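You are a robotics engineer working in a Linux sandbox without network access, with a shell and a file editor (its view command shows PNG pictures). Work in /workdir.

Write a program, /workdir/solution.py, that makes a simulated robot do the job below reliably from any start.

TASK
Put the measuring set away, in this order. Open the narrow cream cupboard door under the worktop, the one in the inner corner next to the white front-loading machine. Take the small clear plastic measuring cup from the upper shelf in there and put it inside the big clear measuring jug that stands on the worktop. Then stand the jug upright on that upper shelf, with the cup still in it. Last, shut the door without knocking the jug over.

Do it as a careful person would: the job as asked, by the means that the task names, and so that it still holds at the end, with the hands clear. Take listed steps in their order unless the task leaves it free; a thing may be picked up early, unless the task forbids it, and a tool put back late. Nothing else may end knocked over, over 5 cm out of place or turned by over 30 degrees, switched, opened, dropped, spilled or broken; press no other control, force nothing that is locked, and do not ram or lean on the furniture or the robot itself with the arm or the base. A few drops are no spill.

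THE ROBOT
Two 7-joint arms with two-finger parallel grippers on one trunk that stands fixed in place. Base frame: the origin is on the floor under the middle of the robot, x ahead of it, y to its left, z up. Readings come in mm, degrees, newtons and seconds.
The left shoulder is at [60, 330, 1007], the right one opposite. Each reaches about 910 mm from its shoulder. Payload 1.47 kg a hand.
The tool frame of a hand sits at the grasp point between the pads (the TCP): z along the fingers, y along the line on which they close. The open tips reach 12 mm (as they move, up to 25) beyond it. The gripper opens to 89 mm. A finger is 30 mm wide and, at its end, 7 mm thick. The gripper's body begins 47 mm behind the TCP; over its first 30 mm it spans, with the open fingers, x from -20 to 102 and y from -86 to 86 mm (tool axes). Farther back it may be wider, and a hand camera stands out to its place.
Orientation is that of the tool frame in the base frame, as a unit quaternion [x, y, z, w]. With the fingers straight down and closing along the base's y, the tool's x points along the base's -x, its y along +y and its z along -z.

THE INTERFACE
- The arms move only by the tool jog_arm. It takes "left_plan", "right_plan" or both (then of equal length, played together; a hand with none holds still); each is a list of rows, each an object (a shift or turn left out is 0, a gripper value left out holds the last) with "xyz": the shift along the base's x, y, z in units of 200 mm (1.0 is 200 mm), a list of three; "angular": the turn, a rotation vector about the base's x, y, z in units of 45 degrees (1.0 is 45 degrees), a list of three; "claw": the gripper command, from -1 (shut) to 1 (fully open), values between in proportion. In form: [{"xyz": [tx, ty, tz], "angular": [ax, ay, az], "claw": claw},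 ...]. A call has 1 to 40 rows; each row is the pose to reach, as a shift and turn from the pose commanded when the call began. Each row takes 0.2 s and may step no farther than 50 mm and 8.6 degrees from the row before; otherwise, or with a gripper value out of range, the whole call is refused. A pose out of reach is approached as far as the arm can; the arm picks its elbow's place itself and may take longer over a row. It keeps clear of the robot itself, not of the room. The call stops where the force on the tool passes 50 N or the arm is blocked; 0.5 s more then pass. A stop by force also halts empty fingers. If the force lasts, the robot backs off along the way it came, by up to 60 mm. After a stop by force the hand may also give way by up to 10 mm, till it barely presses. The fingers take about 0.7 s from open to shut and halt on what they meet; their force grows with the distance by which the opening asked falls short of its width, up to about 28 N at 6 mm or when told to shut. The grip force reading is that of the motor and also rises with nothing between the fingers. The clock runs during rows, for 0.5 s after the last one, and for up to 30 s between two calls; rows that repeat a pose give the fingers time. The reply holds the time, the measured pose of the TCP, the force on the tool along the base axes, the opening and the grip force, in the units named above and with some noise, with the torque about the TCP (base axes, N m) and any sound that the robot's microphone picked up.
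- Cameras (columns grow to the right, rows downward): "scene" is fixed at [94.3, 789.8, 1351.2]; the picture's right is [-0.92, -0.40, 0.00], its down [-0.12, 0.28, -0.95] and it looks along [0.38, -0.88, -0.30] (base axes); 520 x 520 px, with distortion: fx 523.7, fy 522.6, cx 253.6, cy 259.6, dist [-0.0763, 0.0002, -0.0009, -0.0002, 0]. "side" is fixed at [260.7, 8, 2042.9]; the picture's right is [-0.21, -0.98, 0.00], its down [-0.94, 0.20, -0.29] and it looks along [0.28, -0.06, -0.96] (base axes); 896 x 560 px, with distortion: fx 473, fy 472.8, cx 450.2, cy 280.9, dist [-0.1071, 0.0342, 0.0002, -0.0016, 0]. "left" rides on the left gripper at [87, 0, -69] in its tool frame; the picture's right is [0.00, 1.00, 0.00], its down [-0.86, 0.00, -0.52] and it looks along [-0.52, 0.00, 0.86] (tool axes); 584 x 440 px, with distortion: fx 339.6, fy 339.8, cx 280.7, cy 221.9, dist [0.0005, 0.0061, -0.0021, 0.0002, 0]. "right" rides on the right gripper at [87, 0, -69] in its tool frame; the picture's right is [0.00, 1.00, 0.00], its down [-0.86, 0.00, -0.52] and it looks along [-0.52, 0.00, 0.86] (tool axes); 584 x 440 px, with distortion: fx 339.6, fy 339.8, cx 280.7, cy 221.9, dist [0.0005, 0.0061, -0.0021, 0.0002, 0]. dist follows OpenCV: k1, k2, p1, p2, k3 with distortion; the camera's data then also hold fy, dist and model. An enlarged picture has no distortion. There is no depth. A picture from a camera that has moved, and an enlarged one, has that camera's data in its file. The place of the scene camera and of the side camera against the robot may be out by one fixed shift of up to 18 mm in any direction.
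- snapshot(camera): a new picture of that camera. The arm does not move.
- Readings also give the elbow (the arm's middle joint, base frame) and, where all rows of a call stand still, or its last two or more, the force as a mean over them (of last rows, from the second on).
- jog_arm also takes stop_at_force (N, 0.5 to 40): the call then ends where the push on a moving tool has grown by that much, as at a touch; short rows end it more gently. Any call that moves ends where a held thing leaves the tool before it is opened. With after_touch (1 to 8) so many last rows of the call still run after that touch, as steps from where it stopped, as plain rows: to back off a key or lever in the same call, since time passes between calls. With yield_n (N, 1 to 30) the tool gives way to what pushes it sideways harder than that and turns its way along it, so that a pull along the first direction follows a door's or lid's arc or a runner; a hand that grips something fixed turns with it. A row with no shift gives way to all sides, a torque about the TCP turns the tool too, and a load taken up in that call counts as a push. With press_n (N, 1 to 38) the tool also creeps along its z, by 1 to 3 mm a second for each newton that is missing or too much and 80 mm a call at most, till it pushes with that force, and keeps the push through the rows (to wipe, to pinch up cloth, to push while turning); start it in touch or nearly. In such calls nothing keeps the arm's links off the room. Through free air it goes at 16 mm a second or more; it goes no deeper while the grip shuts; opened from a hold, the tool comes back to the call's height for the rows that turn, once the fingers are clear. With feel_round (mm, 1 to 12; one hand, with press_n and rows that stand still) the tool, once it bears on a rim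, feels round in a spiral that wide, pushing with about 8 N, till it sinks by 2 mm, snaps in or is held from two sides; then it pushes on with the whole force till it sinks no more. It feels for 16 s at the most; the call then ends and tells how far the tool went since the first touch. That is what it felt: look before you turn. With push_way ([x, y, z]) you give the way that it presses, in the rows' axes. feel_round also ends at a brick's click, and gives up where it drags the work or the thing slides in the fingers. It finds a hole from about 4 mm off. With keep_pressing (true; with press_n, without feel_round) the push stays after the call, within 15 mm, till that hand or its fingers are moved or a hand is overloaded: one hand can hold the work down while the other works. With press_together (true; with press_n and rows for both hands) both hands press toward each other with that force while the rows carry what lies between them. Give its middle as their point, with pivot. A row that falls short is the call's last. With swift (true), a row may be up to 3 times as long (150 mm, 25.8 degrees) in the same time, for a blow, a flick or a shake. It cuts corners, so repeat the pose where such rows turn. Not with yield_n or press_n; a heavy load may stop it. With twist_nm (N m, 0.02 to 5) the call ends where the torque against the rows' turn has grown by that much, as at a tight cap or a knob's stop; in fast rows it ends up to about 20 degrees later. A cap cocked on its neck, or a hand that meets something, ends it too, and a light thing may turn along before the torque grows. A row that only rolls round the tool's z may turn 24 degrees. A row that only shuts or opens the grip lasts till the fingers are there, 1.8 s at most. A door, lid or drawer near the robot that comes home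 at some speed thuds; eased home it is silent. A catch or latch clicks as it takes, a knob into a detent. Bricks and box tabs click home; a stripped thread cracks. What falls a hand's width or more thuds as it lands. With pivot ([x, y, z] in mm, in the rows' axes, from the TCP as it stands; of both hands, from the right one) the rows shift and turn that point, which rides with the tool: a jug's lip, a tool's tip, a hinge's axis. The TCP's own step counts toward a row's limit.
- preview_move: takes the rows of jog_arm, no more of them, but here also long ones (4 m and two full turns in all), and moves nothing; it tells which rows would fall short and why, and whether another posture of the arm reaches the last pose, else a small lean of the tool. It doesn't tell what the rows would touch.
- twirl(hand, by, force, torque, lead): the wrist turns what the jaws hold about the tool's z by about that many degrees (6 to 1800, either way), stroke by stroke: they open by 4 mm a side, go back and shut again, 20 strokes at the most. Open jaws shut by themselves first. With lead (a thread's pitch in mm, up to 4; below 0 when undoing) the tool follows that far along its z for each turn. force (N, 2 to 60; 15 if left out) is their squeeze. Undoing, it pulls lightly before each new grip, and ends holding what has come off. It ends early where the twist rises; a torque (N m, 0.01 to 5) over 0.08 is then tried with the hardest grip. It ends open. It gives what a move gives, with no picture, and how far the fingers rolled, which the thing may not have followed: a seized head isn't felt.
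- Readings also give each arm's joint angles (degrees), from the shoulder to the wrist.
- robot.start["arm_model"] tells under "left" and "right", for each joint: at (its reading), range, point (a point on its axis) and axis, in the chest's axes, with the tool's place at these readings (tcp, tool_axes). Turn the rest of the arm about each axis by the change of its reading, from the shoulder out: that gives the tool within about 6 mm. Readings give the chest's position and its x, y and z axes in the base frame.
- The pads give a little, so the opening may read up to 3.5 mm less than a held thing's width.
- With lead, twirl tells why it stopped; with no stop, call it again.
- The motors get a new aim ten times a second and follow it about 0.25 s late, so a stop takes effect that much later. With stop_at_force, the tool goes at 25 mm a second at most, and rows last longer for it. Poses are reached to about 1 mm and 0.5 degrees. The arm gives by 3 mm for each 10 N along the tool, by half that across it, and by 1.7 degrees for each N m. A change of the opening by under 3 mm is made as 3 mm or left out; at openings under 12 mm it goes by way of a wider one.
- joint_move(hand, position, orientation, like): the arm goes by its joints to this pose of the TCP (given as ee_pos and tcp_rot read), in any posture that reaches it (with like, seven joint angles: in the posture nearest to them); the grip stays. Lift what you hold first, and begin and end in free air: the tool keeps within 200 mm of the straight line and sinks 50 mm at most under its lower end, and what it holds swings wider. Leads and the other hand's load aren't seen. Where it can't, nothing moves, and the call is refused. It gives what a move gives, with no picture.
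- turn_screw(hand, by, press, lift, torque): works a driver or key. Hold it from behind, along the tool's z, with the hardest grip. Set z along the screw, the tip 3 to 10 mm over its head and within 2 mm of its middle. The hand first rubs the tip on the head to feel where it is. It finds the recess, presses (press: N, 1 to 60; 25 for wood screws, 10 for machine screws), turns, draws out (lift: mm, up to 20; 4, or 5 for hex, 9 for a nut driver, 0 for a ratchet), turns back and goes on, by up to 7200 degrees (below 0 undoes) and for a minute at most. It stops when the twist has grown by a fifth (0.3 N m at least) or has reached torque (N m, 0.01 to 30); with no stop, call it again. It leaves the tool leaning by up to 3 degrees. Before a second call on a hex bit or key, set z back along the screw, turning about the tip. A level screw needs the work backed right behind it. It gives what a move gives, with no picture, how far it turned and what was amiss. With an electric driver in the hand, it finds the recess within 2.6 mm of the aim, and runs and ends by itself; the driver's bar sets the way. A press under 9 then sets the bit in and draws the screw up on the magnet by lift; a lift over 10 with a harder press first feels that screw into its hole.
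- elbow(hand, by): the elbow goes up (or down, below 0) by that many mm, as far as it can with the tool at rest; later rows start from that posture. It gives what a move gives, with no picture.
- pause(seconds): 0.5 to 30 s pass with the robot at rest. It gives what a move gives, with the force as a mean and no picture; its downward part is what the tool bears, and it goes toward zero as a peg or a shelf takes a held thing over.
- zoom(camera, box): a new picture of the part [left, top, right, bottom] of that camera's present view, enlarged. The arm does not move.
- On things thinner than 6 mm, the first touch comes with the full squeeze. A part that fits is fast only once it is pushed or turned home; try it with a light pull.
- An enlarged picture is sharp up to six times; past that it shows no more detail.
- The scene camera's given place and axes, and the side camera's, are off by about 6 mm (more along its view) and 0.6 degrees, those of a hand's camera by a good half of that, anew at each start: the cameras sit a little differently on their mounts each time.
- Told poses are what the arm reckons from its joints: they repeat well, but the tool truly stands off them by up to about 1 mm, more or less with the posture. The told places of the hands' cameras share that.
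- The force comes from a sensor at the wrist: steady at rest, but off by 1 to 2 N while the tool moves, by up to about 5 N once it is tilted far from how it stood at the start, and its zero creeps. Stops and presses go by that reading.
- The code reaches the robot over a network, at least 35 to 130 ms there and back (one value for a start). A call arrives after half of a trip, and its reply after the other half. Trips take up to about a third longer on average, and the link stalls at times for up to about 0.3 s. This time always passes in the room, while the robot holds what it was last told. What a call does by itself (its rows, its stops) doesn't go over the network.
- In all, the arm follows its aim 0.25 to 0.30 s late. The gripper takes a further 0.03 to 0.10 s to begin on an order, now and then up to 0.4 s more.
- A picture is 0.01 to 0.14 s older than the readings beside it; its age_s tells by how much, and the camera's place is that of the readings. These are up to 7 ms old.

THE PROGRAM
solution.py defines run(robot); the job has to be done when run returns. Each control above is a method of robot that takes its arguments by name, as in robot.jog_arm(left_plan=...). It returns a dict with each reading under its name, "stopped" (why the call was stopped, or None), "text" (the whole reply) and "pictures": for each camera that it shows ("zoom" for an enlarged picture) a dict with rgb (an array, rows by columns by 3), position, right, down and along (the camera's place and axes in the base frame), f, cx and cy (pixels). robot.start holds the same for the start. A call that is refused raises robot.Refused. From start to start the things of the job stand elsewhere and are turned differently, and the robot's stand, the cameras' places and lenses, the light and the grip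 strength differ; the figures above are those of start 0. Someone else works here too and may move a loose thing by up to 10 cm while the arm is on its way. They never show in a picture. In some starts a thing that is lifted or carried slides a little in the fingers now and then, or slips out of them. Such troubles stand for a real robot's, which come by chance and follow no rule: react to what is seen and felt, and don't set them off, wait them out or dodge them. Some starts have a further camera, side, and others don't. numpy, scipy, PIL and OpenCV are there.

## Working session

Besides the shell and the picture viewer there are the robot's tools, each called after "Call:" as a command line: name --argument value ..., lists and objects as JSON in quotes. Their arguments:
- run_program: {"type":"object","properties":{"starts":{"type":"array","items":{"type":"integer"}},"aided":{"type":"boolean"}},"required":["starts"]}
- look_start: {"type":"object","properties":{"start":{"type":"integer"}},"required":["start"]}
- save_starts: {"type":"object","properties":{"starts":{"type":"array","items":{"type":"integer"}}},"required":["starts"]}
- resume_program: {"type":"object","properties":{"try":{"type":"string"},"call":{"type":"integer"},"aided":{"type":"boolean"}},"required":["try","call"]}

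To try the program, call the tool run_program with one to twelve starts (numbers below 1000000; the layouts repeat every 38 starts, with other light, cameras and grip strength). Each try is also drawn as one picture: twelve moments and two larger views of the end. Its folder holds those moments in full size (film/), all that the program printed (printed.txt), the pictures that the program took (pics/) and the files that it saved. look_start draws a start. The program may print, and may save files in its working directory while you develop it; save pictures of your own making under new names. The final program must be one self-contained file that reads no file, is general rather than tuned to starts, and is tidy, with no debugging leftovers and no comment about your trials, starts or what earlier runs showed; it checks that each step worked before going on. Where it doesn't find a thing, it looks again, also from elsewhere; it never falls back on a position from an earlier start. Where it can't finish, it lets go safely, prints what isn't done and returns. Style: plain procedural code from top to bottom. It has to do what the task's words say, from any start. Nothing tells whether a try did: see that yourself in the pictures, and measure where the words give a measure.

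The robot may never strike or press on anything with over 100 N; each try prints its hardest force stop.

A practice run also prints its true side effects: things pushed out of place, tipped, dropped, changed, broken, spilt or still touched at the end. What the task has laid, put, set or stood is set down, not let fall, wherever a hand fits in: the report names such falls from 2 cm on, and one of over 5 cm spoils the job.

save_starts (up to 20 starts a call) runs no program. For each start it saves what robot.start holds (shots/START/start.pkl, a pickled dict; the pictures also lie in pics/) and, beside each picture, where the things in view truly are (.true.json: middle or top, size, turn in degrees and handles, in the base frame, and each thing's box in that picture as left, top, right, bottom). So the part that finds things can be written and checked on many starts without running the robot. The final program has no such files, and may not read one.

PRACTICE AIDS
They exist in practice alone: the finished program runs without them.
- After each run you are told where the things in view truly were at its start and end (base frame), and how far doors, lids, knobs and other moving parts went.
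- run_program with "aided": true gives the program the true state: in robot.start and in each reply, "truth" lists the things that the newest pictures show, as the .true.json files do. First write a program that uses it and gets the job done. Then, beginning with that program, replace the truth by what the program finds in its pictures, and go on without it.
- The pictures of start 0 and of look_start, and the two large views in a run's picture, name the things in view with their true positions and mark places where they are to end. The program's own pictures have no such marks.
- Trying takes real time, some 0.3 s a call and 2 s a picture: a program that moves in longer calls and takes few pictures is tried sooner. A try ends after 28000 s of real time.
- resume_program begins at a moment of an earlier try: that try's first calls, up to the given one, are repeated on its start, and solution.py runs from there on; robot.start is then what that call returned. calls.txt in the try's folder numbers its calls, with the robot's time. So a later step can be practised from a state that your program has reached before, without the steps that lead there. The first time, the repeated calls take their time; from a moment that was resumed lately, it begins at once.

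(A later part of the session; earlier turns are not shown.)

```bash
cd /workdir/dev; cat src/20_plan.py
```

```text
# ---------------------------------------------------------------- clearance

def tip_reach(gap):
    """How far the finger tips stand beyond the TCP at this opening."""
    return 25 - 13 * (gap / WIDE_OPEN) ** 2


def finger_balls(gap):
    tip = tip_reach(gap)
    return [(x, sign * (gap / 2 + out), tip - back, radius) for sign in (1, -1) for x, out, back, radius in
            ((8, 3, 7, 7), (-8, 3, 7, 7), (0, 3, 28, 14), (0, 12, 55, 15), (0, 28, 80, 15))]


def body_balls(arm, joints, riding):
    """Centres (3, postures, balls) and radii of the arm's balls and of those that ride with the tool."""
    turns, points = link_frames(arm, joints)
    parts = [(turns[i] @ (arm["balls"][ARM_BALLS[:, 0] == i] - arm["points"][i]).T + points[i][:, None])
             for i in range(6)]
    parts.append(turns[6] @ (apply(arm["tool"], riding[:, :3]) - arm["points"][6]).T + points[6][:, None])
    centres = np.hstack(parts).reshape(len(joints), 3, -1).transpose(1, 0, 2)
    radii = np.concatenate([ARM_BALLS[:, 4], riding[:, 3]])
    return np.ascontiguousarray(centres, np.float32), radii.astype(np.float32)


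def box_distance(centres, boxes):
    nearest = np.float32(1e4)
    for low, high in boxes:
        x, y, z = (np.abs(c - (a + b) / 2) - (b - a) / 2 for c, a, b in zip(centres, low, high))
        outside = np.sqrt(np.maximum(x, 0) ** 2 + np.maximum(y, 0) ** 2 + np.maximum(z, 0) ** 2)
        nearest = np.minimum(nearest, outside + np.minimum(np.maximum(np.maximum(x, y), z), 0))
    return nearest


def thing_distance(centres, name, pose):
    nearest = np.float32(1e4)
    for along, radius, height in POSTS[name]:
        x, y, z = apply(pose, np.array([[along, 0, height / 2]]))[0].tolist()
        out = np.sqrt((centres[0] - x) ** 2 + (centres[1] - y) ** 2) - radius
        over = np.abs(centres[2] - z) - height / 2
        outside = np.sqrt(np.maximum(out, 0) ** 2 + np.maximum(over, 0) ** 2)
        nearest = np.minimum(nearest, outside + np.minimum(np.maximum(out, over), 0))
    return nearest


def ball_distance(a, a_radii, b, b_radii):
    squares = (a * a).sum(0)[:, :, None] + (b * b).sum(0)[:, None] - 2 * a.transpose(1, 2, 0) @ b.transpose(1, 0, 2)
    return ((np.sqrt(np.maximum(squares, 0)) - b_radii).min(2) - a_radii).min(1)


def margins(job, side, postures, eases, gap, load=None, door=None, busy=()):
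    """How much room each posture (ways, steps) has: to the room, the robot, its limits and singularities.

    The hand's way is known better than the arm's, so its distances count more. The hand may touch the
    things that it is busy with; the door only with its fingers.
    """
    arm, other = job["arms"][side], SIDES[side == "left"]
    joints = postures.reshape(-1, 7)
    riding = np.array(HAND + finger_balls(gap))
    hand, fingers, held = len(ARM_BALLS), len(ARM_BALLS) + len(HAND), len(ARM_BALLS) + len(riding)
    centres, radii = body_balls(arm, joints, riding if load is None else np.vstack([riding, load]))

    angle = np.radians(np.broadcast_to(job["door"] if door is None else door, postures.shape[:2]))
    sine, cosine = (f(angle).reshape(-1, 1).astype(np.float32) for f in (np.sin, np.cos))
    x, y, z = centres
    room = box_distance((cosine * x - sine * y, sine * x + cosine * y, z), DOOR)
    if "door" in busy:
        room[:, fingers:held] = 1e4
    room = np.minimum(room, box_distance(centres, FURNITURE + job["unseen"]))
    for name, pose in job["things"].items():
        count = hand if name in busy else len(radii)
        room[:, :count] = np.minimum(room[:, :count], thing_distance(centres[:, :, :count], name, pose))
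    room -= radii
    if busy:
        room[:, hand:] *= 2
        room[:, fingers:held] *= 2

    link = np.concatenate([ARM_BALLS[:, 0], np.full(len(radii) - hand, 6)])
    frame = job["room"].astype(np.float32)
    in_base = np.tensordot(frame[:3, :3], centres[:, :, link > 0], 1) + frame[:3, 3, None, None]
    resting = body_balls(job["arms"][other], joints_of(job, other)[None], np.array(HAND + finger_balls(WIDE_OPEN)))
    outer, inner, middle = link >= 5, link <= 1, (link == 2) | (link == 3)
    least = np.min([
        room[:, link > 0].min(1),
        (box_distance(in_base, TRUNK) - radii[link > 0]).min(1) - 10,
        ball_distance(centres[:, :, link > 1][:, :, ::2], radii[link > 1][::2], resting[0][:, :, ::2], resting[1][::2]) - 45,
        ball_distance(centres[:, :, outer], radii[outer], centres[:, :, inner], radii[inner]) - 10,
        ball_distance(centres[:, :, hand:], radii[hand:], centres[:, :, middle], radii[middle]) - 5,
        3 * (np.minimum(joints - arm["range"][0], arm["range"][1] - joints).min(1) - 4),
        400 * (eases.ravel() - 0.08)], 0)
    return least.reshape(postures.shape[:2])


# ---------------------------------------------------------------- planning

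def spread(dice, *ranges):
    """Columns of dice (numbers from 0 to 1), each spread over its range (low, high)."""
    return [low + (high - low) * dice[:, i:i + 1] for i, (low, high) in enumerate(ranges)]


def make_task(ways, gap, key=0, liking=0.0, load=None, door=None, busy=()):
    """Alternative ways (choices, steps, 4, 4) of doing one thing; key is the step that is hardest to reach."""
    return {"ways": ways, "gap": gap, "key": key, "liking": np.ravel(liking) + np.zeros(len(ways)),
            "load": load, "door": door, "busy": busy}


def task_margins(job, side, task, ways, joints):
    """The least margin along each way when it is begun in the given posture."""
    postures, eases = follow(job["arms"][side], joints, ways)
    room = margins(job, side, postures, eases, task["gap"], task["load"], task["door"], task["busy"]).min(1)
    return np.minimum(room, margins(job, side, postures[:, :1], eases[:, :1], task["gap"], task["load"])[:, 0])


def try_dice(job, side, task, seeds):
    """Search a posture for each way of the task; the ways that got one, the postures and their margins."""
    arm, key = job["arms"][side], task["key"]
    kept = np.argsort(np.linalg.norm(task["ways"][:, key, :3, 3] - arm["points"][0], axis=1) > 908, kind="stable")
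    joints, error = solve(arm, seeds[kept], task["ways"][kept, key])
    solved = np.argsort(error)[:max(10, np.sum(error < 3e-3))]
    kept, joints = kept[solved], joints[solved]
    door = None if task["door"] is None else task["door"][key]
    room = margins(job, side, joints[:, None], np.ones(len(kept)), task["gap"], task["load"], door, task["busy"])
    roomy = np.argsort(-np.minimum(room[:, 0], AMPLE), kind="stable")[:200]
    kept, joints = kept[roomy], joints[roomy]
    begins = follow(arm, joints, task["ways"][kept, key::-1])[0][:, -1]
    return kept, joints, begins, task_margins(job, side, task, task["ways"][kept], begins)


def best_of_each_kind(postures, merit, count):
    """The best postures, shared out among the ways in which the wrist can be bent and wound."""
    order = np.argsort(-merit)
    kinds = (postures[order, 4:] > 0) @ [1, 2, 4]
    ranks = (kinds[:, None] == np.arange(8)).cumsum(0)[np.arange(len(order)), kinds]
    return order[np.argsort(ranks * 150 / count - merit[order])[:count]]


def options(job, side, maker, *details):
    """Breed ways in which this arm can do a task, each with a posture to begin in; None if there are none."""
    random = job["random"]
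    dice, seeds = random.random((2000, 8)), random.uniform(*job["arms"][side]["range"], (2000, 7))
    stock = job["stock"].get((side, maker), np.zeros((0, 15)))[-300:]
    dice[:len(stock)], seeds[:len(stock)] = stock[:, :8], stock[:, 8:]
    pool = []
    for generation in range(12):
        task = maker(job, dice, *details)
        kept, joints, begins, room = try_dice(job, side, task, seeds)
        pool.append((dice[kept], joints, begins, room, task["ways"][kept], task["liking"][kept]))
        dice, joints, begins, room, ways, liking = (np.concatenate(part) for part in zip(*pool))
        merit = 2 * np.minimum(room, AMPLE) + (liking - liking.max()) * (room.max() > LEAST + 3)
        parents = best_of_each_kind(joints, merit + random.gumbel(0, 3, len(room)), 30)
        job["stock"][side, maker] = np.vstack([stock, np.hstack([dice, joints])[parents]])
        if generation > 1 and (np.sum(room > AMPLE) > 120 or room.max() < min(-50 + 8 * generation, 0)):
            break
        parents = np.resize(parents, 200)
        dice = 1 - np.abs(1 - np.abs(dice[parents] + random.normal(size=(200, 8)) * random.uniform(0, 0.15, (200, 1))))
        seeds = joints[parents] + random.normal(size=(200, 7)) * random.uniform(0, 20, (200, 1))
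    good = room > LEAST
    if not good.any():
        return None
    return {**task, "ways": ways[good], "liking": liking[good], "begins": begins[good], "room": room[good]}


def merits_of(task):
    return 2 * np.minimum(task["room"], AMPLE) + task["liking"] if task else np.array([-1e3])


def tipped(poses, up, wanted):
    """The poses tipped so that their direction up (tool frame) points as wanted."""
    now = poses[..., :3, :3] @ up
    axis = np.cross(now, wanted)
    sine = np.linalg.norm(axis, axis=-1, keepdims=True) + 1e-9
    tips = Rotation.from_rotvec((axis / sine * np.arctan2(sine, (now * wanted).sum(-1, keepdims=True))).reshape(-1, 3))
    poses = poses.copy()
    poses[..., :3, :3] = tips.as_matrix().reshape(*poses.shape[:-2], 3, 3) @ poses[..., :3, :3]
    return poses


def free_margins(job, side, postures, eases):
    """Margins of travel from the present posture, with what the hand holds, allowing for the gaps between steps."""
    room = margins(job, side, postures, eases, job["travel gap"], held_balls(job))
    strides = np.abs(np.diff(postures, axis=1, prepend=postures[:, :1])) @ STRIDES
    leaving = np.maximum(LEAST + 5 - room[:, :1], 0) * np.maximum(1 - strides.cumsum(1) / 150, 0)
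    return room + leaving - np.maximum(strides - 25, 0) / 2, strides.sum(1)


def load_balls(name, grasp, lowest=-1e3):
    """The balls of a thing, from a lowest level up, in the tool frame; grasp is the tool in the thing's frame."""
    balls = np.array(LOADS[name], float)
    balls[:, 2] = np.maximum(balls[:, 2], balls[:, 3] + lowest)
    return np.hstack([apply(np.linalg.inv(grasp), balls[:, :3]), balls[:, 3:]])


def held_balls(job):
    return None if job["held"] is None else load_balls(*job["held"])


def leg_poses(job, side, begins, ends):
    """Tool poses along straight lines from posture to posture; what the hand holds is not tipped on the way."""
    part = np.linspace(0, 1, 16)[:, None]
    part = part - 0.08 * np.sin(2 * np.pi * part)
    lines = begins[:, None] + part * (ends - begins)[:, None]
    poses = forward(job["arms"][side], lines.reshape(-1, 7))[0].reshape(len(ends), -1, 4, 4)
    if job["held"] is None:
        return poses
    up = job["held"][1][2, :3]
    return tipped(poses, up, ((1 - part) * (poses[:, :1, :3, :3] @ up) + part * (poses[:, -1:, :3, :3] @ up)))


def leg_costs(job, side, begins, ends):
    """Play through legs of a route, the tool's way first and then a swing of the elbow; tight ones cost more."""
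    arm = job["arms"][side]
    moved = follow(arm, begins, leg_poses(job, side, begins, ends))
    postures, eases = (np.concatenate(part, 1) for part in zip(moved, swing(arm, moved[0][:, -1], ends)))
    room, length = free_margins(job, side, postures, eases)
    least = room.min(1) - np.maximum(np.abs(postures[:, -1] - ends) @ STRIDES - 15, 0)
    return np.where(least > LEAST, 150 + length + 5 * np.maximum(AMPLE + 5 - least, 0) ** 2, np.inf)


def stopovers(job, side, begins, ends):
    """Free postures scattered between the begins and the ends, some drawn to the space before the door."""
    arm, random, count = job["arms"][side], job["random"], len(begins)
    seeds = begins + random.beta(0.7, 0.4, (count, 1)) * (ends - begins)
    seeds += random.normal(size=(count, 7)) * random.uniform(2, 25, (count, 1))
    poses = forward(arm, seeds)[0]
    porch = random.uniform([-330, -380, 700], [-120, -120, 1200], (count, 3))
    poses[:, :3, 3] += random.uniform(-0.3, 1.2, (count, 1)).clip(0, 1) * (porch - poses[:, :3, 3])
    if job["held"] is not None:
        poses = tipped(poses, job["held"][1][2, :3], np.array([0, 0, 1.0]))
    joints, error = solve(arm, seeds, poses)
    room = margins(job, side, *follow(arm, joints, poses[:, None]), job["travel gap"], held_balls(job))[:, 0]
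    return joints[(error < 3e-3) & (room > random.uniform(LEAST + 4, AMPLE + 10, count))][:60]


def trodden_postures(job, side):
    """The postures of earlier routes in which what the hand holds is about upright."""
    postures = np.array(job["trodden"][side])
    if job["held"] is None:
        return postures
    return postures[forward(job["arms"][side], postures)[0][:, 2, :3] @ job["held"][1][2, :3] > 0.92]


def goal_postures(job, side, task):
    """Some of the task's ways, their postures (also mirrored at the shoulder), and what each costs in merit."""
    twins = (task["begins"] * [1, -1, 1, 1, 1, 1, 1] + [0, 180, 0, 180, 180, 180, 180]) % 360 - 180
    postures = np.vstack([task["begins"], twins])
    loss = 25 * np.tile(merits_of(task).max() - merits_of(task), 2)
    far = np.abs(postures - joints_of(job, side)) @ STRIDES + 1e4 * (np.abs(postures).max(1) > 170)
    picks = best_of_each_kind(postures, job["random"].gumbel(0, 6, len(far)) - (loss + far / 2) / 25, 70)
    return task["ways"][picks % len(twins)], postures[picks], loss[picks]


def next_legs(nodes, costs, spent, left, start):
    """Untried legs that may join the two nets, or add a posture to one; short ones first, least tried ends first."""
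    apart = spatial.distance.cdist(nodes * SPACING, nodes * SPACING, "cityblock")
    reached, leads = np.isfinite(spent), np.isfinite(left)
    behind = np.where(reached, spent, (spent + apart).min(1))[:, None]
    ahead = np.where(leads, left, (left + apart).min(1))
    hopeful = (costs == 0) & (apart > 0) & (behind + apart / 2 + ahead + 150 < left[start])
    hopeful[:start] = False
    delay = apart + 12 * (np.isinf(costs).sum(1)[:, None] + np.isinf(costs).sum(0))
    legs = [(start, 0)]
    for kind, haste in ((np.outer(reached, leads), 1), (np.outer(reached, ~reached), 0), (np.outer(~leads, leads), 0)):
        delays = np.where(hopeful & kind, delay + haste * np.isfinite(left[start]) * (behind + ahead) / 2, np.inf)
        pairs = {*enumerate(delays.argmin(1)), *zip(delays.argmin(0), range(len(nodes)))}
        legs += [pair for pair in sorted(pairs, key=lambda pair: delays[pair])[:90] if delays[pair] < np.inf]
    return np.transpose(legs)


def plan_route(job, side, task):
    """Grow nets of legs from here and from the task's beginnings until they meet; a way and the postures up to it."""
    ways, goals, loss = goal_postures(job, side, task)
    random, start = job["random"], len(goals)
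    nodes = np.vstack([goals, joints_of(job, side), trodden_postures(job, side)])
    costs, patience = np.zeros((len(nodes), len(nodes))), 0
    ideal = (np.abs(goals - nodes[start]) @ STRIDES + loss).min()
    for attempt in range(30):
        spent, before = csgraph.dijkstra(costs, indices=start, return_predecessors=True)
        left = (csgraph.dijkstra(costs.T, indices=np.arange(start)) + loss[:, None]).min(0)
        if left[start] < 1.2 * ideal + 450 + 40 * patience ** 2:
            break
        patience += np.isfinite(left[start])
        if attempt:
            ends = random.permutation(np.vstack([random.choice(part, 150) for part in (goals, nodes[np.isfinite(left)])]))
            fresh = stopovers(job, side, random.choice(nodes[np.isfinite(spent)], len(ends)), ends)
            nodes, costs = np.vstack([nodes, fresh]), np.pad(costs, (0, len(fresh)))
            spent, left = (np.append(net, np.full(len(fresh), np.inf)) for net in (spent, left))
        a, b = next_legs(nodes, costs, spent, left, start)
        costs[a, b] = leg_costs(job, side, nodes[a], nodes[b])
    chain = [np.argmin(spent[:start] + loss)]
    while before[chain[0]] >= 0:
        chain.insert(0, before[chain[0]])
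    if chain[0] != start:
        return None
    job["trodden"][side].extend(nodes[chain])
    return {"way": ways[chain[-1]], "postures": nodes[chain]}
```

```bash
cd /workdir/dev; cat src/30_move.py src/40_see.py src/50_door.py
```

```text
# ---------------------------------------------------------------- moving

def joints_of(job, side):
    return np.array(job["reading"][side + "_joint angles"], float)


def gap_of(job, side):
    return job["reading"][side + "_finger_gap"]


def force_on(job, side):
    return job["base"][:3, :3] @ job["reading"][side + "_force"]


def tool_pose(job, side):
    pose = shift(*job["reading"][side + "_ee_pos"])
    pose[:3, :3] = Rotation.from_quat(job["reading"][side + "_tcp_rot"]).as_matrix()
    return job["base"] @ pose


def jog(job, side, poses, **stops):
    """One call of jog_arm through the poses; tells whether it ran to its end."""
    moves, turns = difference(job["room"] @ tool_pose(job, side), job["room"] @ poses)
    rows = [{"xyz": (move / 200).tolist(), "angular": (turn / 45).tolist()} for move, turn in zip(moves, turns)]
    job["reading"] = job["robot"].jog_arm(**{side + "_plan": rows}, **stops)
    return job["reading"]["stopped"] is None


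def glide(job, side, poses, speed=30.0, **stops):
    """Move through the poses at up to speed mm a row, easing in and out; tells whether it got to the end."""
    way = [tool_pose(job, side)]
    for pose in np.reshape(poses, (-1, 4, 4)):
        way.extend(between(way[-1], pose, 1.0, 0.2))
    rows, done = [], 0
    while done < len(way) - 1:
        done += int(min(speed, 3 + np.sqrt(20 * done), 2 + np.sqrt(12 * (len(way) - done))))
        rows.append(way[min(done, len(way) - 1)])
    return all(jog(job, side, part, **stops) for part in np.array_split(rows, (len(rows) + 39) // 40))


def set_gap(job, side, gap):
    job["reading"] = job["robot"].jog_arm(**{side + "_plan": [{"claw": float(2 * gap / WIDE_OPEN - 1)}]})
    return gap_of(job, side)


def set_elbow(job, side, posture):
    """Swing the elbow toward a posture, if there is room; the robot stops 4 mm short of what is asked."""
    arm = job["arms"][side]
    for _ in range(2):
        now = joints_of(job, side)[None]
        postures, eases = swing(arm, now, posture)
        rise = float(elbow_height(arm, postures[:, -1])[0] - elbow_height(arm, now)[0])
        if (abs(rise) < 2 or np.abs(postures[:, -1] - now).max() < 2
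                or free_margins(job, side, postures, eases)[0].min() < LEAST - 4):
            return
        job["reading"] = job["robot"].elbow(hand=side, by=rise + 4 * np.sign(rise))


def settle_elbow(job, side, task, way):
    """Swing the elbow to where the way has the most room; tells whether that is enough."""
    arm, amounts = job["arms"][side], np.linspace(-60, 60, 41)
    joints = np.tile(joints_of(job, side), (len(amounts), 1))
    postures, eases = swing(arm, joints, joints + amounts[:, None] * raising(arm, joints))
    room = np.minimum(free_margins(job, side, postures, eases)[0].min(1),
                      task_margins(job, side, task, np.tile(way, (len(amounts), 1, 1, 1)), postures[:, -1]))
    best = np.argmax(np.minimum(room, AMPLE) - np.abs(amounts) / 10)
    if room[best] > LEAST - 2:
        set_elbow(job, side, postures[best, -1])
    return task_margins(job, side, task, way[None], joints_of(job, side))[0] > LEAST - 3


def make_room(job, side):
    """Go straight out of a tight spot, the way that gains the most room."""
    directions = job["random"].normal(size=(120, 3))
    lengths = np.linspace(0, 140, 15)
    moves = directions.T[:, :, None] / np.linalg.norm(directions, axis=1)[:, None] * lengths
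    ways = shift(*moves) @ tool_pose(job, side)
    room = margins(job, side, *follow(job["arms"][side], joints_of(job, side), ways), gap_of(job, side), held_balls(job))
    lowest = np.minimum.accumulate(room, axis=1)
    merit = np.where(lowest > room[:, :1] - 1, np.minimum(room, 2 * AMPLE) - lengths / 6, -1e3)
    way, step = np.unravel_index(np.argmax(merit), merit.shape)
    if step and room[0, 0] < 1.5 * AMPLE:
        glide(job, side, ways[way, step], 20)


def drive(job, side, task, route):
    """Go along a planned route, checking on the way that the rest of it still has room."""
    arm = job["arms"][side]
    if job["held"] is None and abs(gap_of(job, side) - job["travel gap"]) > 4:
        set_gap(job, side, job["travel gap"])
    postures = route["postures"]
    for leg, posture in zip(leg_poses(job, side, postures[:-1], postures[1:]), postures[1:]):
        if free_margins(job, side, *follow(arm, joints_of(job, side), leg[None]))[0].min() < LEAST - 4:
            return False
        if not glide(job, side, leg, 38 if job["held"] is None else 28):
            return False
        set_elbow(job, side, posture)
    move, turn = difference(tool_pose(job, side), route["way"][0])
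    return np.linalg.norm(move) < 8 and np.linalg.norm(turn) < 3 and settle_elbow(job, side, task, route["way"])


def still_held(job, side):
    """Whether the hand holds something; a thing that has slipped out is forgotten."""
    if gap_of(job, side) < 1.5:
        job["held"] = None
    return job["held"] is not None


def reach_with(job, side, task):
    """Bring one hand to the beginning of one of the task's ways; that way, or None."""
    loaded = job["held"] is not None
    for _ in range(4 if task else 0):
        job["travel gap"] = gap_of(job, side) if loaded else task["gap"]
        make_room(job, side)
        route = plan_route(job, side, task) or plan_route(job, side, task)
        if route is None:
            return None
        job["parked"].discard(side)
        arrived = drive(job, side, task, route)
        if loaded and not still_held(job, side):
            return None
        if arrived:
            return route["way"]
    return None


def parking_postures(job, dice, side):
    """Folded postures, turned to various sides, and how well each keeps out of the corner."""
    postures = np.hstack(spread(dice, (-100, 40), (-35, -20), (0, 0), (75, 90), (0, 0), (95, 115), (-130, 130)))
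    places = forward(job["arms"][side], postures)[0][:, :2, 3]
    return postures, np.minimum(np.linalg.norm(places - [-100, -300], axis=1), 620) / 5 - np.abs(postures[:, 0]) / 10


def parking_task(job, dice, side):
    postures, liking = parking_postures(job, dice, side)
    return make_task(forward(job["arms"][side], postures)[0][:, None], gap_of(job, side), liking=liking)


def park(job, side):
    if side not in job["parked"] and reach_with(job, side, options(job, side, parking_task, side)) is not None:
        job["parked"].add(side)


def options_alone(job, side, maker, *details):
    """The options that an arm has once the other one is parked."""
    other = SIDES[side == "left"]
    if other not in job["parked"]:
        postures, liking = parking_postures(job, job["random"].random((200, 7)), other)
        job = {**job, "reading": {**job["reading"], other + "_joint angles": postures[np.argmax(liking)]}}
    return options(job, side, maker, *details)


def reach(job, maker, *details):
    """Bring the hand that suits a task best to its beginning; the hand and the way, or two None."""
    ranked = []
    for side in SIDES:
        task = options_alone(job, side, maker, *details)
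        if task:
            ranked.append((merits_of(task).max() - 15 * (side in job["parked"]), side, task))
    for _, side, task in sorted(ranked, key=lambda entry: -entry[0]):
        park(job, SIDES[side == "left"])
        way = reach_with(job, side, task)
        if way is not None:
            return side, way
    return None, None


# ---------------------------------------------------------------- pictures

def as_view(job, picture):
    """A picture without distortion, with its lens matrix and the camera's pose in the room."""
    lens = np.array([[picture["f"], 0, picture["cx"]], [0, picture.get("fy", picture["f"]), picture["cy"]], [0, 0, 1]])
    rgb = np.ascontiguousarray(picture["rgb"])
    if picture.get("dist") is not None:
        maps = cv2.initUndistortRectifyMap(lens, np.array(picture["dist"]), None, lens, rgb.shape[1::-1], cv2.CV_32FC1)
        rgb = cv2.remap(rgb, *maps, cv2.INTER_CUBIC, borderMode=cv2.BORDER_REPLICATE)
    pose = shift(*picture["position"])
    pose[:3, :3] = Rotation.from_matrix(np.transpose([picture[k] for k in ("right", "down", "along")])).as_matrix()
    return {"rgb": rgb, "lens": lens, "pose": job["base"] @ pose}


def project(view, points):
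    """Pixels of points of the room; those behind the camera land far outside."""
    seen = (np.asarray(points, float) - view["pose"][:3, 3]) @ view["pose"][:3, :3] @ view["lens"].T
    return np.where(seen[..., 2:] > 5, seen[..., :2] / np.maximum(seen[..., 2:], 5), -1e4)


def snapshot(job, camera):
    return as_view(job, job["robot"].snapshot(camera=camera)["pictures"][camera])


def zoom_on(job, side, centre, radius):
    """An enlarged picture, by a hand's camera, of a ball of the room; None if that is out of its view."""
    view = {**as_view(job, job["start"]["pictures"][side]), "pose": tool_pose(job, side) @ CAMERA}
    middle, size = project(view, centre), np.array(view["rgb"].shape[1::-1])
    if (middle < 0).any() or (middle > size).any():
        return None
    half = size * np.clip(radius * view["lens"][0, 0] / ((centre - view["pose"][:3, 3]) @ view["pose"][:3, 2]) / size[1],
                          1 / 12, 1 / 2)
    middle = np.clip(middle, half, size - half)
    box = np.concatenate([middle - half, middle + half]).round().astype(int).tolist()
    return as_view(job, job["robot"].zoom(camera=side, box=box)["pictures"]["zoom"])


def look_task(job, dice, target, distances, yaws, pitches, rolls=(-180, 180)):
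    """Point the hand's camera at the target; the middles of the ranges are liked best."""
    distance, yaw, pitch, roll, aside, over = spread(dice, distances, yaws, pitches, rolls, (-8, 8), (0, 8))
    camera = (shift(*target) @ aim(yaw, pitch, roll + 90) @ shift(z=-distance) @ spin("y", aside) @ spin("x", -over))
    return make_task(camera @ np.linalg.inv(CAMERA), WIDE_OPEN, liking=-20 * ((dice[:, :3] - 0.5) ** 2).sum(1))


def sample(image, pixels):
    """The image's values at these pixels, zero outside of it."""
    flat = np.reshape(pixels, (-1, 2)).astype(np.float32)
    padded = np.resize(flat, (len(flat) // 1000 + 1, 1000, 2))
    values = cv2.remap(image, padded, None, cv2.INTER_LINEAR).reshape(-1, *image.shape[2:])
    return values[:len(flat)].reshape(*np.shape(pixels)[:-1], *image.shape[2:])


def grid(xs, ys, z):
    return np.stack(np.broadcast_arrays(np.asarray(xs)[:, None], ys, z), -1).astype(float)


def find_plant(job, view):
    """Note where the pot plant stands, by the green of its leaves."""
    red, green, blue = cv2.blur(view["rgb"], (3, 3)).astype(float).transpose(2, 0, 1)
    leaves = ((green > red) & (green > 1.35 * blue + 5)).astype(np.float32)
    places = grid(np.arange(0, 640, 5), np.arange(-900, 300, 5), WORKTOP + 165)
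    cover = cv2.GaussianBlur(sample(leaves, project(view, places)), (0, 0), 10)
    if cover.max() > 0.2:
        job["things"]["plant"] = shift(*places.reshape(-1, 3)[cover.argmax(), :2], WORKTOP)


# ---------------------------------------------------------------- the door

def widest_door(job):
    """How far the door can open before it comes near the robot's trunk."""
    angles = np.arange(30, DOOR_WIDEST + 1)
    edge = apply(job["room"] @ spin("z", -angles), np.array([[0, -DOOR_WIDTH, 710], [DOOR_THICKNESS, -DOOR_WIDTH, 710]]))
    clear = np.minimum.accumulate(box_distance(edge.T, TRUNK).min(0)) > 12
    return float(angles[clear].max(initial=30))


def knob_task(job, dice, end):
    """Come up to the knob, draw the door to the angle end, and back off."""
    around, lean, skew = spread(dice, (-200, 200), (-42, 42), (-12, 12))
    door = np.concatenate([np.full(3, job["door"]), np.linspace(job["door"], end, 7), np.full(2, end)])
    back = np.array([66, 44, 22] + [0] * 7 + [18, 36]) + 14
    ways = spin("z", -door) @ shift(*KNOB) @ spin("x", around) @ aim(skew, lean) @ shift(z=-back)
    return make_task(ways, 56, 3, -(np.abs(lean) / 6 + np.abs(skew) / 3), door=door, busy=("door",))


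def pushing_poses(door, face, radius, height, turn):
    """Poses of shut fingers that just touch the door's outer (face -1) or inner (face 1) side at these angles."""
    local = spin("z", door) @ turn
    tip = tip_reach(0)
    corners = apply(local, np.array([[x, y, z] for x in (-15, 15) for y in (-7, 7) for z in np.linspace(-45, 0, 10)]))
    nearest = np.where(corners[..., 2] + height[..., None] < DOOR_TOP + 3, face * corners[..., 0], 1e3).min(-1)
    return (spin("z", -door) @ shift(DOOR_THICKNESS * (face > 0) - face * nearest, -radius, height) @ local
            @ shift(z=-tip))


def widen_task(job, dice, end):
    """Dip the fingers behind the top of the door, sweep it to the angle end, and lift them out."""
    yaw, follow_door, pitch, roll, radius = spread(dice, (-180, 180), (0, 1), (55, 90), (-180, 180), (270, 335))
    sweep = np.linspace(job["door"] - 5, end, 12)
    hand = np.concatenate([np.full(3, sweep[0]), sweep, np.full(4, end - 3)])
    door = np.maximum(np.maximum.accumulate(hand), job["door"])
    lift = np.array([90, 60, 30] + [0] * 13 + [30, 60, 90])
    turn = aim(yaw - follow_door * (hand - end), pitch, roll)
    ways = shift(z=lift) @ pushing_poses(hand, 1, radius, np.full(1, DOOR_TOP - 24), turn)
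    return make_task(ways, 0, 3, pitch / 8, door=door, busy=("door",))


def shut_task(job, dice, end):
    """Dip the fingers before the door, push it to the angle end, and back off."""
    yaw, last_yaw, pitch, last_pitch, roll, radius, drop = spread(
        dice, (-90, 90), (-60, 60), (35, 90), (15, 50 if end < 10 else 90), (-180, 180), (200, 275), (40, 90))
    part = np.concatenate([np.zeros(3), np.linspace(0, 1, 16), np.ones(2)])
    hand = job["door"] + 5 + part * (end - job["door"] - 5) + np.array([0] * 19 + [6, 12])
    door = np.minimum(np.minimum.accumulate(hand), job["door"])
    lift = np.array([90, 60, 30] + [0] * 18)
    turn = aim(yaw + part * (last_yaw - yaw), pitch + part * (last_pitch - pitch), roll)
    height = DOOR_TOP - 26 - part * (drop - 26) * (end < 10)
    ways = shift(z=lift) @ pushing_poses(hand, -1, radius, height, turn)
    liking = radius / 10 - np.abs(last_yaw) / 6 - np.abs(last_yaw - yaw) / 20
    return make_task(ways, 0, 18, liking, door=door, busy=("door",))


def crack_door(job):
    """Draw the door ajar by its knob."""
    side, way = reach(job, knob_task, AJAR)
    if side is None or not glide(job, side, way[:3]):
        return False
    glide(job, side, way[3], stop_at_force=10)
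    gripped = abs(set_gap(job, side, 0) - KNOB_WIDTH) < 6
    if gripped:
        begin = tool_pose(job, side)
        glide(job, side, way[4:10] @ np.linalg.inv(way[3]) @ begin, 10)
        gripped = gap_of(job, side) > KNOB_WIDTH / 2
        job["door"] -= difference(begin, tool_pose(job, side))[1][2]
    set_gap(job, side, 56)
    glide(job, side, tool_pose(job, side) @ shift(z=-36))
    return gripped


def widen_door(job):
    side, way = reach(job, widen_task, widest_door(job))
    if side is None:
        return False
    swept = glide(job, side, way[:4], 20) and glide(job, side, way[4:15], 14)
    job["door"] = widest_door(job)
    glide(job, side, way[15:])
    return swept


def push_door_shut(job):
    side, way = reach(job, shut_task, 0.0)
    if side is None:
        return False
    glide(job, side, way[:4], 20)
    glide(job, side, way[4:17], 16)
    glide(job, side, [way[17], way[18], shift(x=12) @ way[18]], 4, stop_at_force=10)
    print("HOME", tool_pose(job, side)[:3, 3] - way[18, :3, 3])
    job["door"] = 0.0
    glide(job, side, way[19:])
    return True
```

```bash
cd /workdir/dev; cat src/60_ways.py src/70_steps.py
```

```text
# ---------------------------------------------------------------- ways of handling the cup and the jug

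def rim_grasp(around, heading, pitch):
    """The tool in the jug's frame, pinching the wall so many degrees from the handle; heading is 90 or -90."""
    sine, cosine = np.sin(np.radians(pitch)), np.cos(np.radians(pitch))
    depth = np.minimum(47 * sine - 20 * cosine - 5, 14)
    return (spin("z", around) @ shift(JUG_RIM - 3 - 3 * cosine, 0, JUG_HEIGHT - depth) @ spin("y", JUG_TAPER)
            @ aim(heading, pitch))


def from_above(poses, height):
    return shift(z=np.linspace(height, 0, 4)) @ poses


def from_outside(dice, ways):
    """The ways, each led up to from the mouth of the cupboard."""
    before, aside, rise, turn = spread(dice[:, -4:], (20, 150), (-0.8, 0.8), (0, 0.5), (-35, 35))
    part = np.linspace(1, 0, LEAD_IN, endpoint=False)
    x, y, z = ways[:, :1, :3, 3].transpose(2, 0, 1)
    out = part * np.maximum(x + before, 10)
    lead = shift(x - out, y + aside * out, z + rise * out) @ spin("z", turn * out / 250) @ shift(-x, -y, -z) @ ways[:, :1]
    return np.concatenate([lead, ways], 1)


def jug_task(job, dice, grasps):
    """Come down on the jug's rim in one of the grasps, the steeper the better."""
    chosen = grasps[(dice[:, 0] * 0.9999 * len(grasps)).astype(int)]
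    ways = from_above(job["things"]["jug"] @ chosen[:, None], 80)
    return make_task(ways, JUG_GAP, 3, -30 * (chosen[:, 2, 2] + 0.5), busy=("jug",))


def cup_side_task(job, dice, cup):
    """Reach into the cupboard and put the fingers round the cup."""
    yaw, pitch, slope = spread(dice, (-35, 50), (12, 50), (5, 45))
    grips = shift(*cup[:3, 3]) @ shift(z=54) @ aim(yaw, pitch) @ shift(z=-3)
    back = np.linspace(85, 0, 4)
    ways = aim(yaw, slope) @ shift(z=-back) @ np.linalg.inv(aim(yaw, slope)) @ grips
    return make_task(from_outside(dice, ways), CUP_GAP, LEAD_IN + 3, busy=("cup",))


def wall_grasp(yaw):
    """The tool in the cup's frame, pinching the cup's wall from above."""
    return spin("z", yaw) @ shift(CUP_RIM - 5, 0, CUP_HEIGHT + 4) @ spin("y", CUP_TAPER) @ aim(90, 90)


def cup_top_task(job, dice):
    """Come down on the cup, with one finger in it."""
    yaw, = spread(dice, (-200, 200))
    return make_task(from_above(job["things"]["cup"] @ wall_grasp(yaw), 66), PINCH_GAP, 3, busy=("cup",))


def into_jug_task(job, dice):
    """Lower the hand with the cup into the middle of the jug, best spread along its spout; high up it may lean."""
    yaw, toward, lean = spread(dice, (-200, 200), (-200, 200), (0, 20))
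    leaning = spin("z", toward) @ spin("y", lean * [1, 0.6, 0.2, 0, 0]) @ spin("z", -toward)
    heights = JUG_FLOOR + np.array([172, 120, 70, 35, 0])
    ways = (job["things"]["jug"] @ shift(-2, 0, heights + CUP_HEIGHT) @ leaning @ spin("z", yaw)
            @ shift(1 - CUP_RIM, 0, -CUP_HEIGHT) @ wall_grasp(0))
    return make_task(ways, PINCH_GAP, 4, -25 * np.abs(np.sin(np.radians(yaw))) - lean / 3, busy=("jug",))


def hook_task(job, dice, grasp, goal):
    """Dip the handle of the held jug into the cup, draw the cup to the goal and lift the handle out."""
    yaw, last_yaw, tilt, last_tilt = spread(dice, (-45, 55), (-30, 55), (5, 22), (5, 22))
    cup = job["things"]["cup"][:3, 3]
    part = np.concatenate([np.zeros(3), np.linspace(0, 1, 8), np.ones(3)])
    short = np.array([55, 3, 5, 7] + [14] * 7 + [0] * 3)
    height = np.array([88, 88, 58] + [30] * 9 + [60, 90])
    tilts = (tilt + part * (last_tilt - tilt)) * (height - 30) / 60
    jugs = (shift(*(cup + part[:, None] * (goal - cup)).T) @ spin("z", yaw + part * (last_yaw - yaw))
            @ shift(-short, 0, height) @ spin("y", -tilts) @ shift(-HANDLE[-1, 0], 0, -HANDLE[-1, 1]))
    return make_task(from_outside(dice, jugs @ grasp), 10, LEAD_IN + 3, -(np.abs(last_yaw - yaw) + tilt + last_tilt) / 10,
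                     load_balls("jug", grasp, 15), busy=("cup", "jug"))


def shelf_task(job, dice, grasp):
    """Carry the held jug into the cupboard and lower it on the shelf."""
    x, y, yaw = spread(dice, (128, 240), (-260, -110), (-35, 55))
    jugs = shift(x, y, SHELF) @ spin("z", yaw - heading_of(grasp[:, 2]))
    return make_task(from_outside(dice, from_above(jugs @ grasp, 42)), JUG_GAP, LEAD_IN + 3,
                     np.minimum(x, 190) / 4 - np.abs(y + 185) / 10, load_balls("jug", grasp, 15), busy=("jug", "cup"))


def worktop_task(job, dice, name, grasp, wish=None):
    """Lower a thing on the worktop, handy for the working arm, clear of other things and near a wished pose."""
    x, y, yaw = spread(dice, (60 if name == "jug" else 30, 260), (-720, 60), (-200, 200))
    stands, places = shift(x, y, WORKTOP) @ spin("z", yaw), np.hstack([x, y])
    away = np.linalg.norm(places - job["arms"][job["worker"]]["points"][0, :2], axis=1)
    liking = -((away - 520) / 15) ** 2 - np.abs(places - [110, -250]) @ [1 / 8, 1 / 20]
    for other, pose in job["things"].items():
        if other != name:
            liking -= np.maximum(POSTS[other][0][1] + 130 - np.linalg.norm(places - pose[:2, 3], axis=1), 0) / 2
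    if wish is not None:
        liking -= unlikeness(stands[:, 0], wish)
    return make_task(from_above(stands @ grasp, 75), CUP_GAP, 3, liking, load_balls(name, grasp, 15), busy=(name,))


def unlikeness(a, b):
    move, turn = difference(a, b)
    return np.linalg.norm(move, axis=-1) / 4 + np.linalg.norm(turn, axis=-1)


# ---------------------------------------------------------------- handling

def aimed_anew(job, side, name, task, way):
    """Look at a thing once more; the way corrected for where it stands now, or None if that won't do."""
    planned = job["things"][name]
    if not locate(job, side, name):
        return None
    corrected = job["things"][name] @ np.linalg.inv(planned) @ way
    return corrected if still_fits(job, side, task, way, corrected) else None


def still_fits(job, side, task, way, corrected):
    room = task_margins(job, side, task, np.concatenate([between(way[0], corrected[0], 8, 2), corrected])[None],
                        joints_of(job, side))[0]
    return room > LEAST - 4 and np.linalg.norm(difference(way[-1], corrected[-1])[0]) < 30


def pick(job, side, name, task):
    """Grip a thing and lift it; tells whether it is in the hand."""
    park(job, SIDES[side == "left"])
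    way = reach_with(job, side, task)
    if way is None or not glide(job, side, way[:-3]):
        return False
    last = aimed_anew(job, side, name, task, way[-4:])
    if last is not None:
        if glide(job, side, last[0]) and glide(job, side, last[1:], stop_at_force=4) and set_gap(job, side, 0) > 3:
            job["held"] = name, np.linalg.inv(job["things"].pop(name)) @ last[-1]
            glide(job, side, shift(z=np.array([12, 8, 4, 0])) @ last[::-1], 12)
        else:
            set_gap(job, side, task["gap"])
            glide(job, side, last[0], 20)
    glide(job, side, way[-4::-1], 20)
    return still_held(job, side)


def lower(job, side, way, gap):
    """Carry the held thing along the way until it stands, let go and draw back; tells whether that was done."""
    if not glide(job, side, way[:-2], 20) or not still_held(job, side):
        glide(job, side, way[0], 20)
        return False
    glide(job, side, [way[-2], shift(z=-5) @ way[-1]], 5, stop_at_force=2.5)
    arrived = still_held(job, side) and np.linalg.norm(difference(tool_pose(job, side), way[-1])[0]) < 25
    if arrived:
        (name, grasp), job["held"] = job["held"], None
        stands = way[-1] @ np.linalg.inv(grasp)
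        job["things"][name] = shift(*stands[:3, 3]) @ spin("z", heading_of(stands[:, 0]))
        set_gap(job, side, gap)
    glide(job, side, way[-2::-1], 20)
    return arrived


def set_aside(job, side, wish=None):
    """Stand the held thing on the worktop; tells whether it stands there."""
    name, gap = job["held"][0], gap_of(job, side)
    way = reach_with(job, side, options(job, side, worktop_task, *job["held"], wish))
    opening = JUG_GAP if name == "jug" else CUP_GAP if gap > 20 else PINCH_GAP
    return way is not None and lower(job, side, way, opening) and locate(job, side, name)


def restage_jug(job, wish=None):
    """Move the jug to where the working arm can do more with it."""
    grasps = rim_grasp(*(part.ravel() for part in np.meshgrid(np.r_[-110:-49:10, 50:111:10], (-90, 90), np.r_[30:91:10])))
    for side in sorted(SIDES, key=lambda s: s != job["worker"]):
        task = options_alone(job, side, jug_task, grasps)
        if task:
            job["restaged"] += pick(job, side, "jug", task) and set_aside(job, side, wish)
            break
    if job["held"] is None:
        park(job, SIDES[job["worker"] == "left"])


def leading_on(job, task, held, next_task):
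    """The task of taking a thing, cut down to postures from which a route leads on to the next one; or None."""
    if not task or not next_task:
        return None
    side, others = job["worker"], {name: pose for name, pose in job["things"].items() if name != held[0]}
    apart = spatial.distance.cdist(task["begins"][:, 4:], next_task["begins"][:, 4:], "cityblock")
    merits = merits_of(task) + (merits_of(next_task) - np.maximum(apart - 100, 0) / 4).max(1)
    for _ in range(3):
        posture = task["begins"][np.argmax(merits)]
        alike = np.abs(task["begins"] - posture)[:, 3:].max(1) < 25
        holding = {**job, "held": held, "travel gap": 20, "things": others,
                   "reading": {**job["reading"], side + "_joint angles": posture}}
        if merits.max() > -1e3 and plan_route(holding, side, next_task):
            return {**task, **{key: task[key][alike] for key in ("ways", "liking", "begins", "room")}}
        merits[alike] = -1e3
    return None


def take_jug_for(job, choices):
    """Take the jug for one of the choices (grasps, task); tells whether it is held. It may be turned round instead."""
    side = job["worker"]
    choices = sorted(choices, key=lambda choice: -merits_of(choice[1]).max())
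    good = [choice for choice in choices if choice[1]["room"].max() > 0.7 * min(choices[0][1]["room"].max(), AMPLE)]
    for grasps, task in choices if job["restaged"] > 1 else good:
        take = leading_on(job, options(job, side, jug_task, grasps), ("jug", grasps[0]), task)
        if take:
            return pick(job, side, "jug", take)
    for grasps, task in choices:
        take = leading_on(job, options(job, side, worktop_task, "jug", grasps[0]), ("jug", grasps[0]), task)
        if take:
            restage_jug(job, take["ways"][np.argmax(merits_of(take)), -1] @ np.linalg.inv(grasps[0]))
            break
    return False


def choose_worker(job):
    """The arm that reaches the shelf best does the handling; note where it best takes the cup."""
    spots = [(side, shift(x, y, SHELF)) for side in SIDES for x in (110, 160) for y in (-230, -170)]
    merits = [merits_of(options_alone(job, side, cup_side_task, spot)).max()
              - np.linalg.norm(difference(spot, job["things"]["cup"])[0]) / 10 for side, spot in spots]
    job["worker"], job["handy spot"] = spots[np.argmax(merits)]
    park(job, SIDES[job["worker"] == "left"])


def hook_cup(job, side):
    """With the jug in the hand, draw the cup by the jug's handle to the handy spot."""
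    for _ in range(3):
        grasp = job["held"][1]
        task = options(job, side, hook_task, grasp, job["handy spot"][:3, 3])
        way = reach_with(job, side, task)
        if way is None or not measure_grasp(job, side):
            return
        corrected = way @ np.linalg.inv(grasp) @ job["held"][1]
        if still_fits(job, side, task, way, corrected):
            if glide(job, side, corrected[:LEAD_IN + 2], 16):
                if glide(job, side, corrected[LEAD_IN + 2:LEAD_IN + 4], stop_at_force=2.5):
                    glide(job, side, corrected[LEAD_IN + 4:], 8)
                    job["things"]["cup"] = job["handy spot"]
                else:
                    glide(job, side, corrected[LEAD_IN + 1::-1], 16)
            return


def draw_cup_near(job):
    """Borrow the jug to draw the cup to where the fingers get round it, and put the jug back."""
    side, choices = job["worker"], []
    for around, pitch in ((95, 36), (85, 30), (80, 25), (105, 25)):
        for grasp in rim_grasp(np.array([-around, around]), np.array([90, -90]), pitch):
            task = options(job, side, hook_task, grasp, job["handy spot"][:3, 3])
            choices += [(grasp[None], task)] if task else []
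        if any(task["room"].max() > 0.8 * AMPLE for _, task in choices):
            break
    print("hook", [f"{task['room'].max():.0f}" for _, task in choices])
    if choices and take_jug_for(job, choices):
        hook_cup(job, side)
        if still_held(job, side):
            set_aside(job, side)
    return bool(choices)


def fetch_cup(job):
    """Take the cup from the shelf and stand it on the worktop; False if it is out of all reach."""
    side, cup = job["worker"], job["things"]["cup"]
    task = options(job, side, cup_side_task, cup)
    print("direct", merits_of(task).max())
    if merits_of(task).max() < 2.4 * LEAST and draw_cup_near(job):
        return True
    if not task:
        return False
    held = "cup", np.linalg.inv(cup) @ task["ways"][np.argmax(task["room"]), -1]
    if pick(job, side, "cup", leading_on(job, task, held, options(job, side, worktop_task, *held))):
        set_aside(job, side)
    return True


def lower_cup_into_jug(job):
    """Take the cup from the worktop by its wall and stand it in the jug; tells whether it stands there."""
    side = job["worker"]
    if not pick(job, side, "cup", options_alone(job, side, cup_top_task)):
        return False
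    for _ in range(3):
        task = options(job, side, into_jug_task)
        way = reach_with(job, side, task)
        way = None if way is None else aimed_anew(job, side, "jug", task, way)
        if way is not None and lower(job, side, way, PINCH_GAP):
            return locate(job, side, "cup")
        if not still_held(job, side) or "jug" not in job["things"]:
            break
    if still_held(job, side):
        set_aside(job, side)
    return False


def nest_cup(job):
    """Bring the cup from the shelf into the jug."""
    for _ in range(10):
        if job["held"] is not None or not (know(job, "jug") and know(job, "cup")):
            return False
        if job["worker"] is None:
            choose_worker(job)
        if job["things"]["cup"][2, 3] < WORKTOP_UNDERSIDE:
            if not fetch_cup(job):
                return False
        elif not options_alone(job, job["worker"], into_jug_task):
            restage_jug(job)
        elif lower_cup_into_jug(job):
            del job["things"]["cup"]
            return True
    return False


def shelve_jug(job):
    """Stand the jug on the upper shelf."""
    side, choices = job["worker"], []
    for heading, pitch in ((-90, 42), (90, 42), (-90, 32), (90, 32)):
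        grasps = rim_grasp(np.r_[-heading, -105:-49:5, 50:106:5], heading, pitch)
        task = options(job, side, shelf_task, grasps[0])
        choices += [(grasps, {**task, "liking": task["liking"] + pitch / 2})] if task else []
    print("shelf", [f"{task['room'].max():.0f}" for _, task in choices])
    for _ in range(6 if choices else 0):
        if job["held"] is not None or not know(job, "jug"):
            return False
        if take_jug_for(job, choices):
            way = reach_with(job, side, options(job, side, shelf_task, job["held"][1]))
            if way is not None and lower(job, side, way, JUG_GAP):
                return locate(job, side, "jug")
            if still_held(job, side):
                set_aside(job, side)
    return False
```

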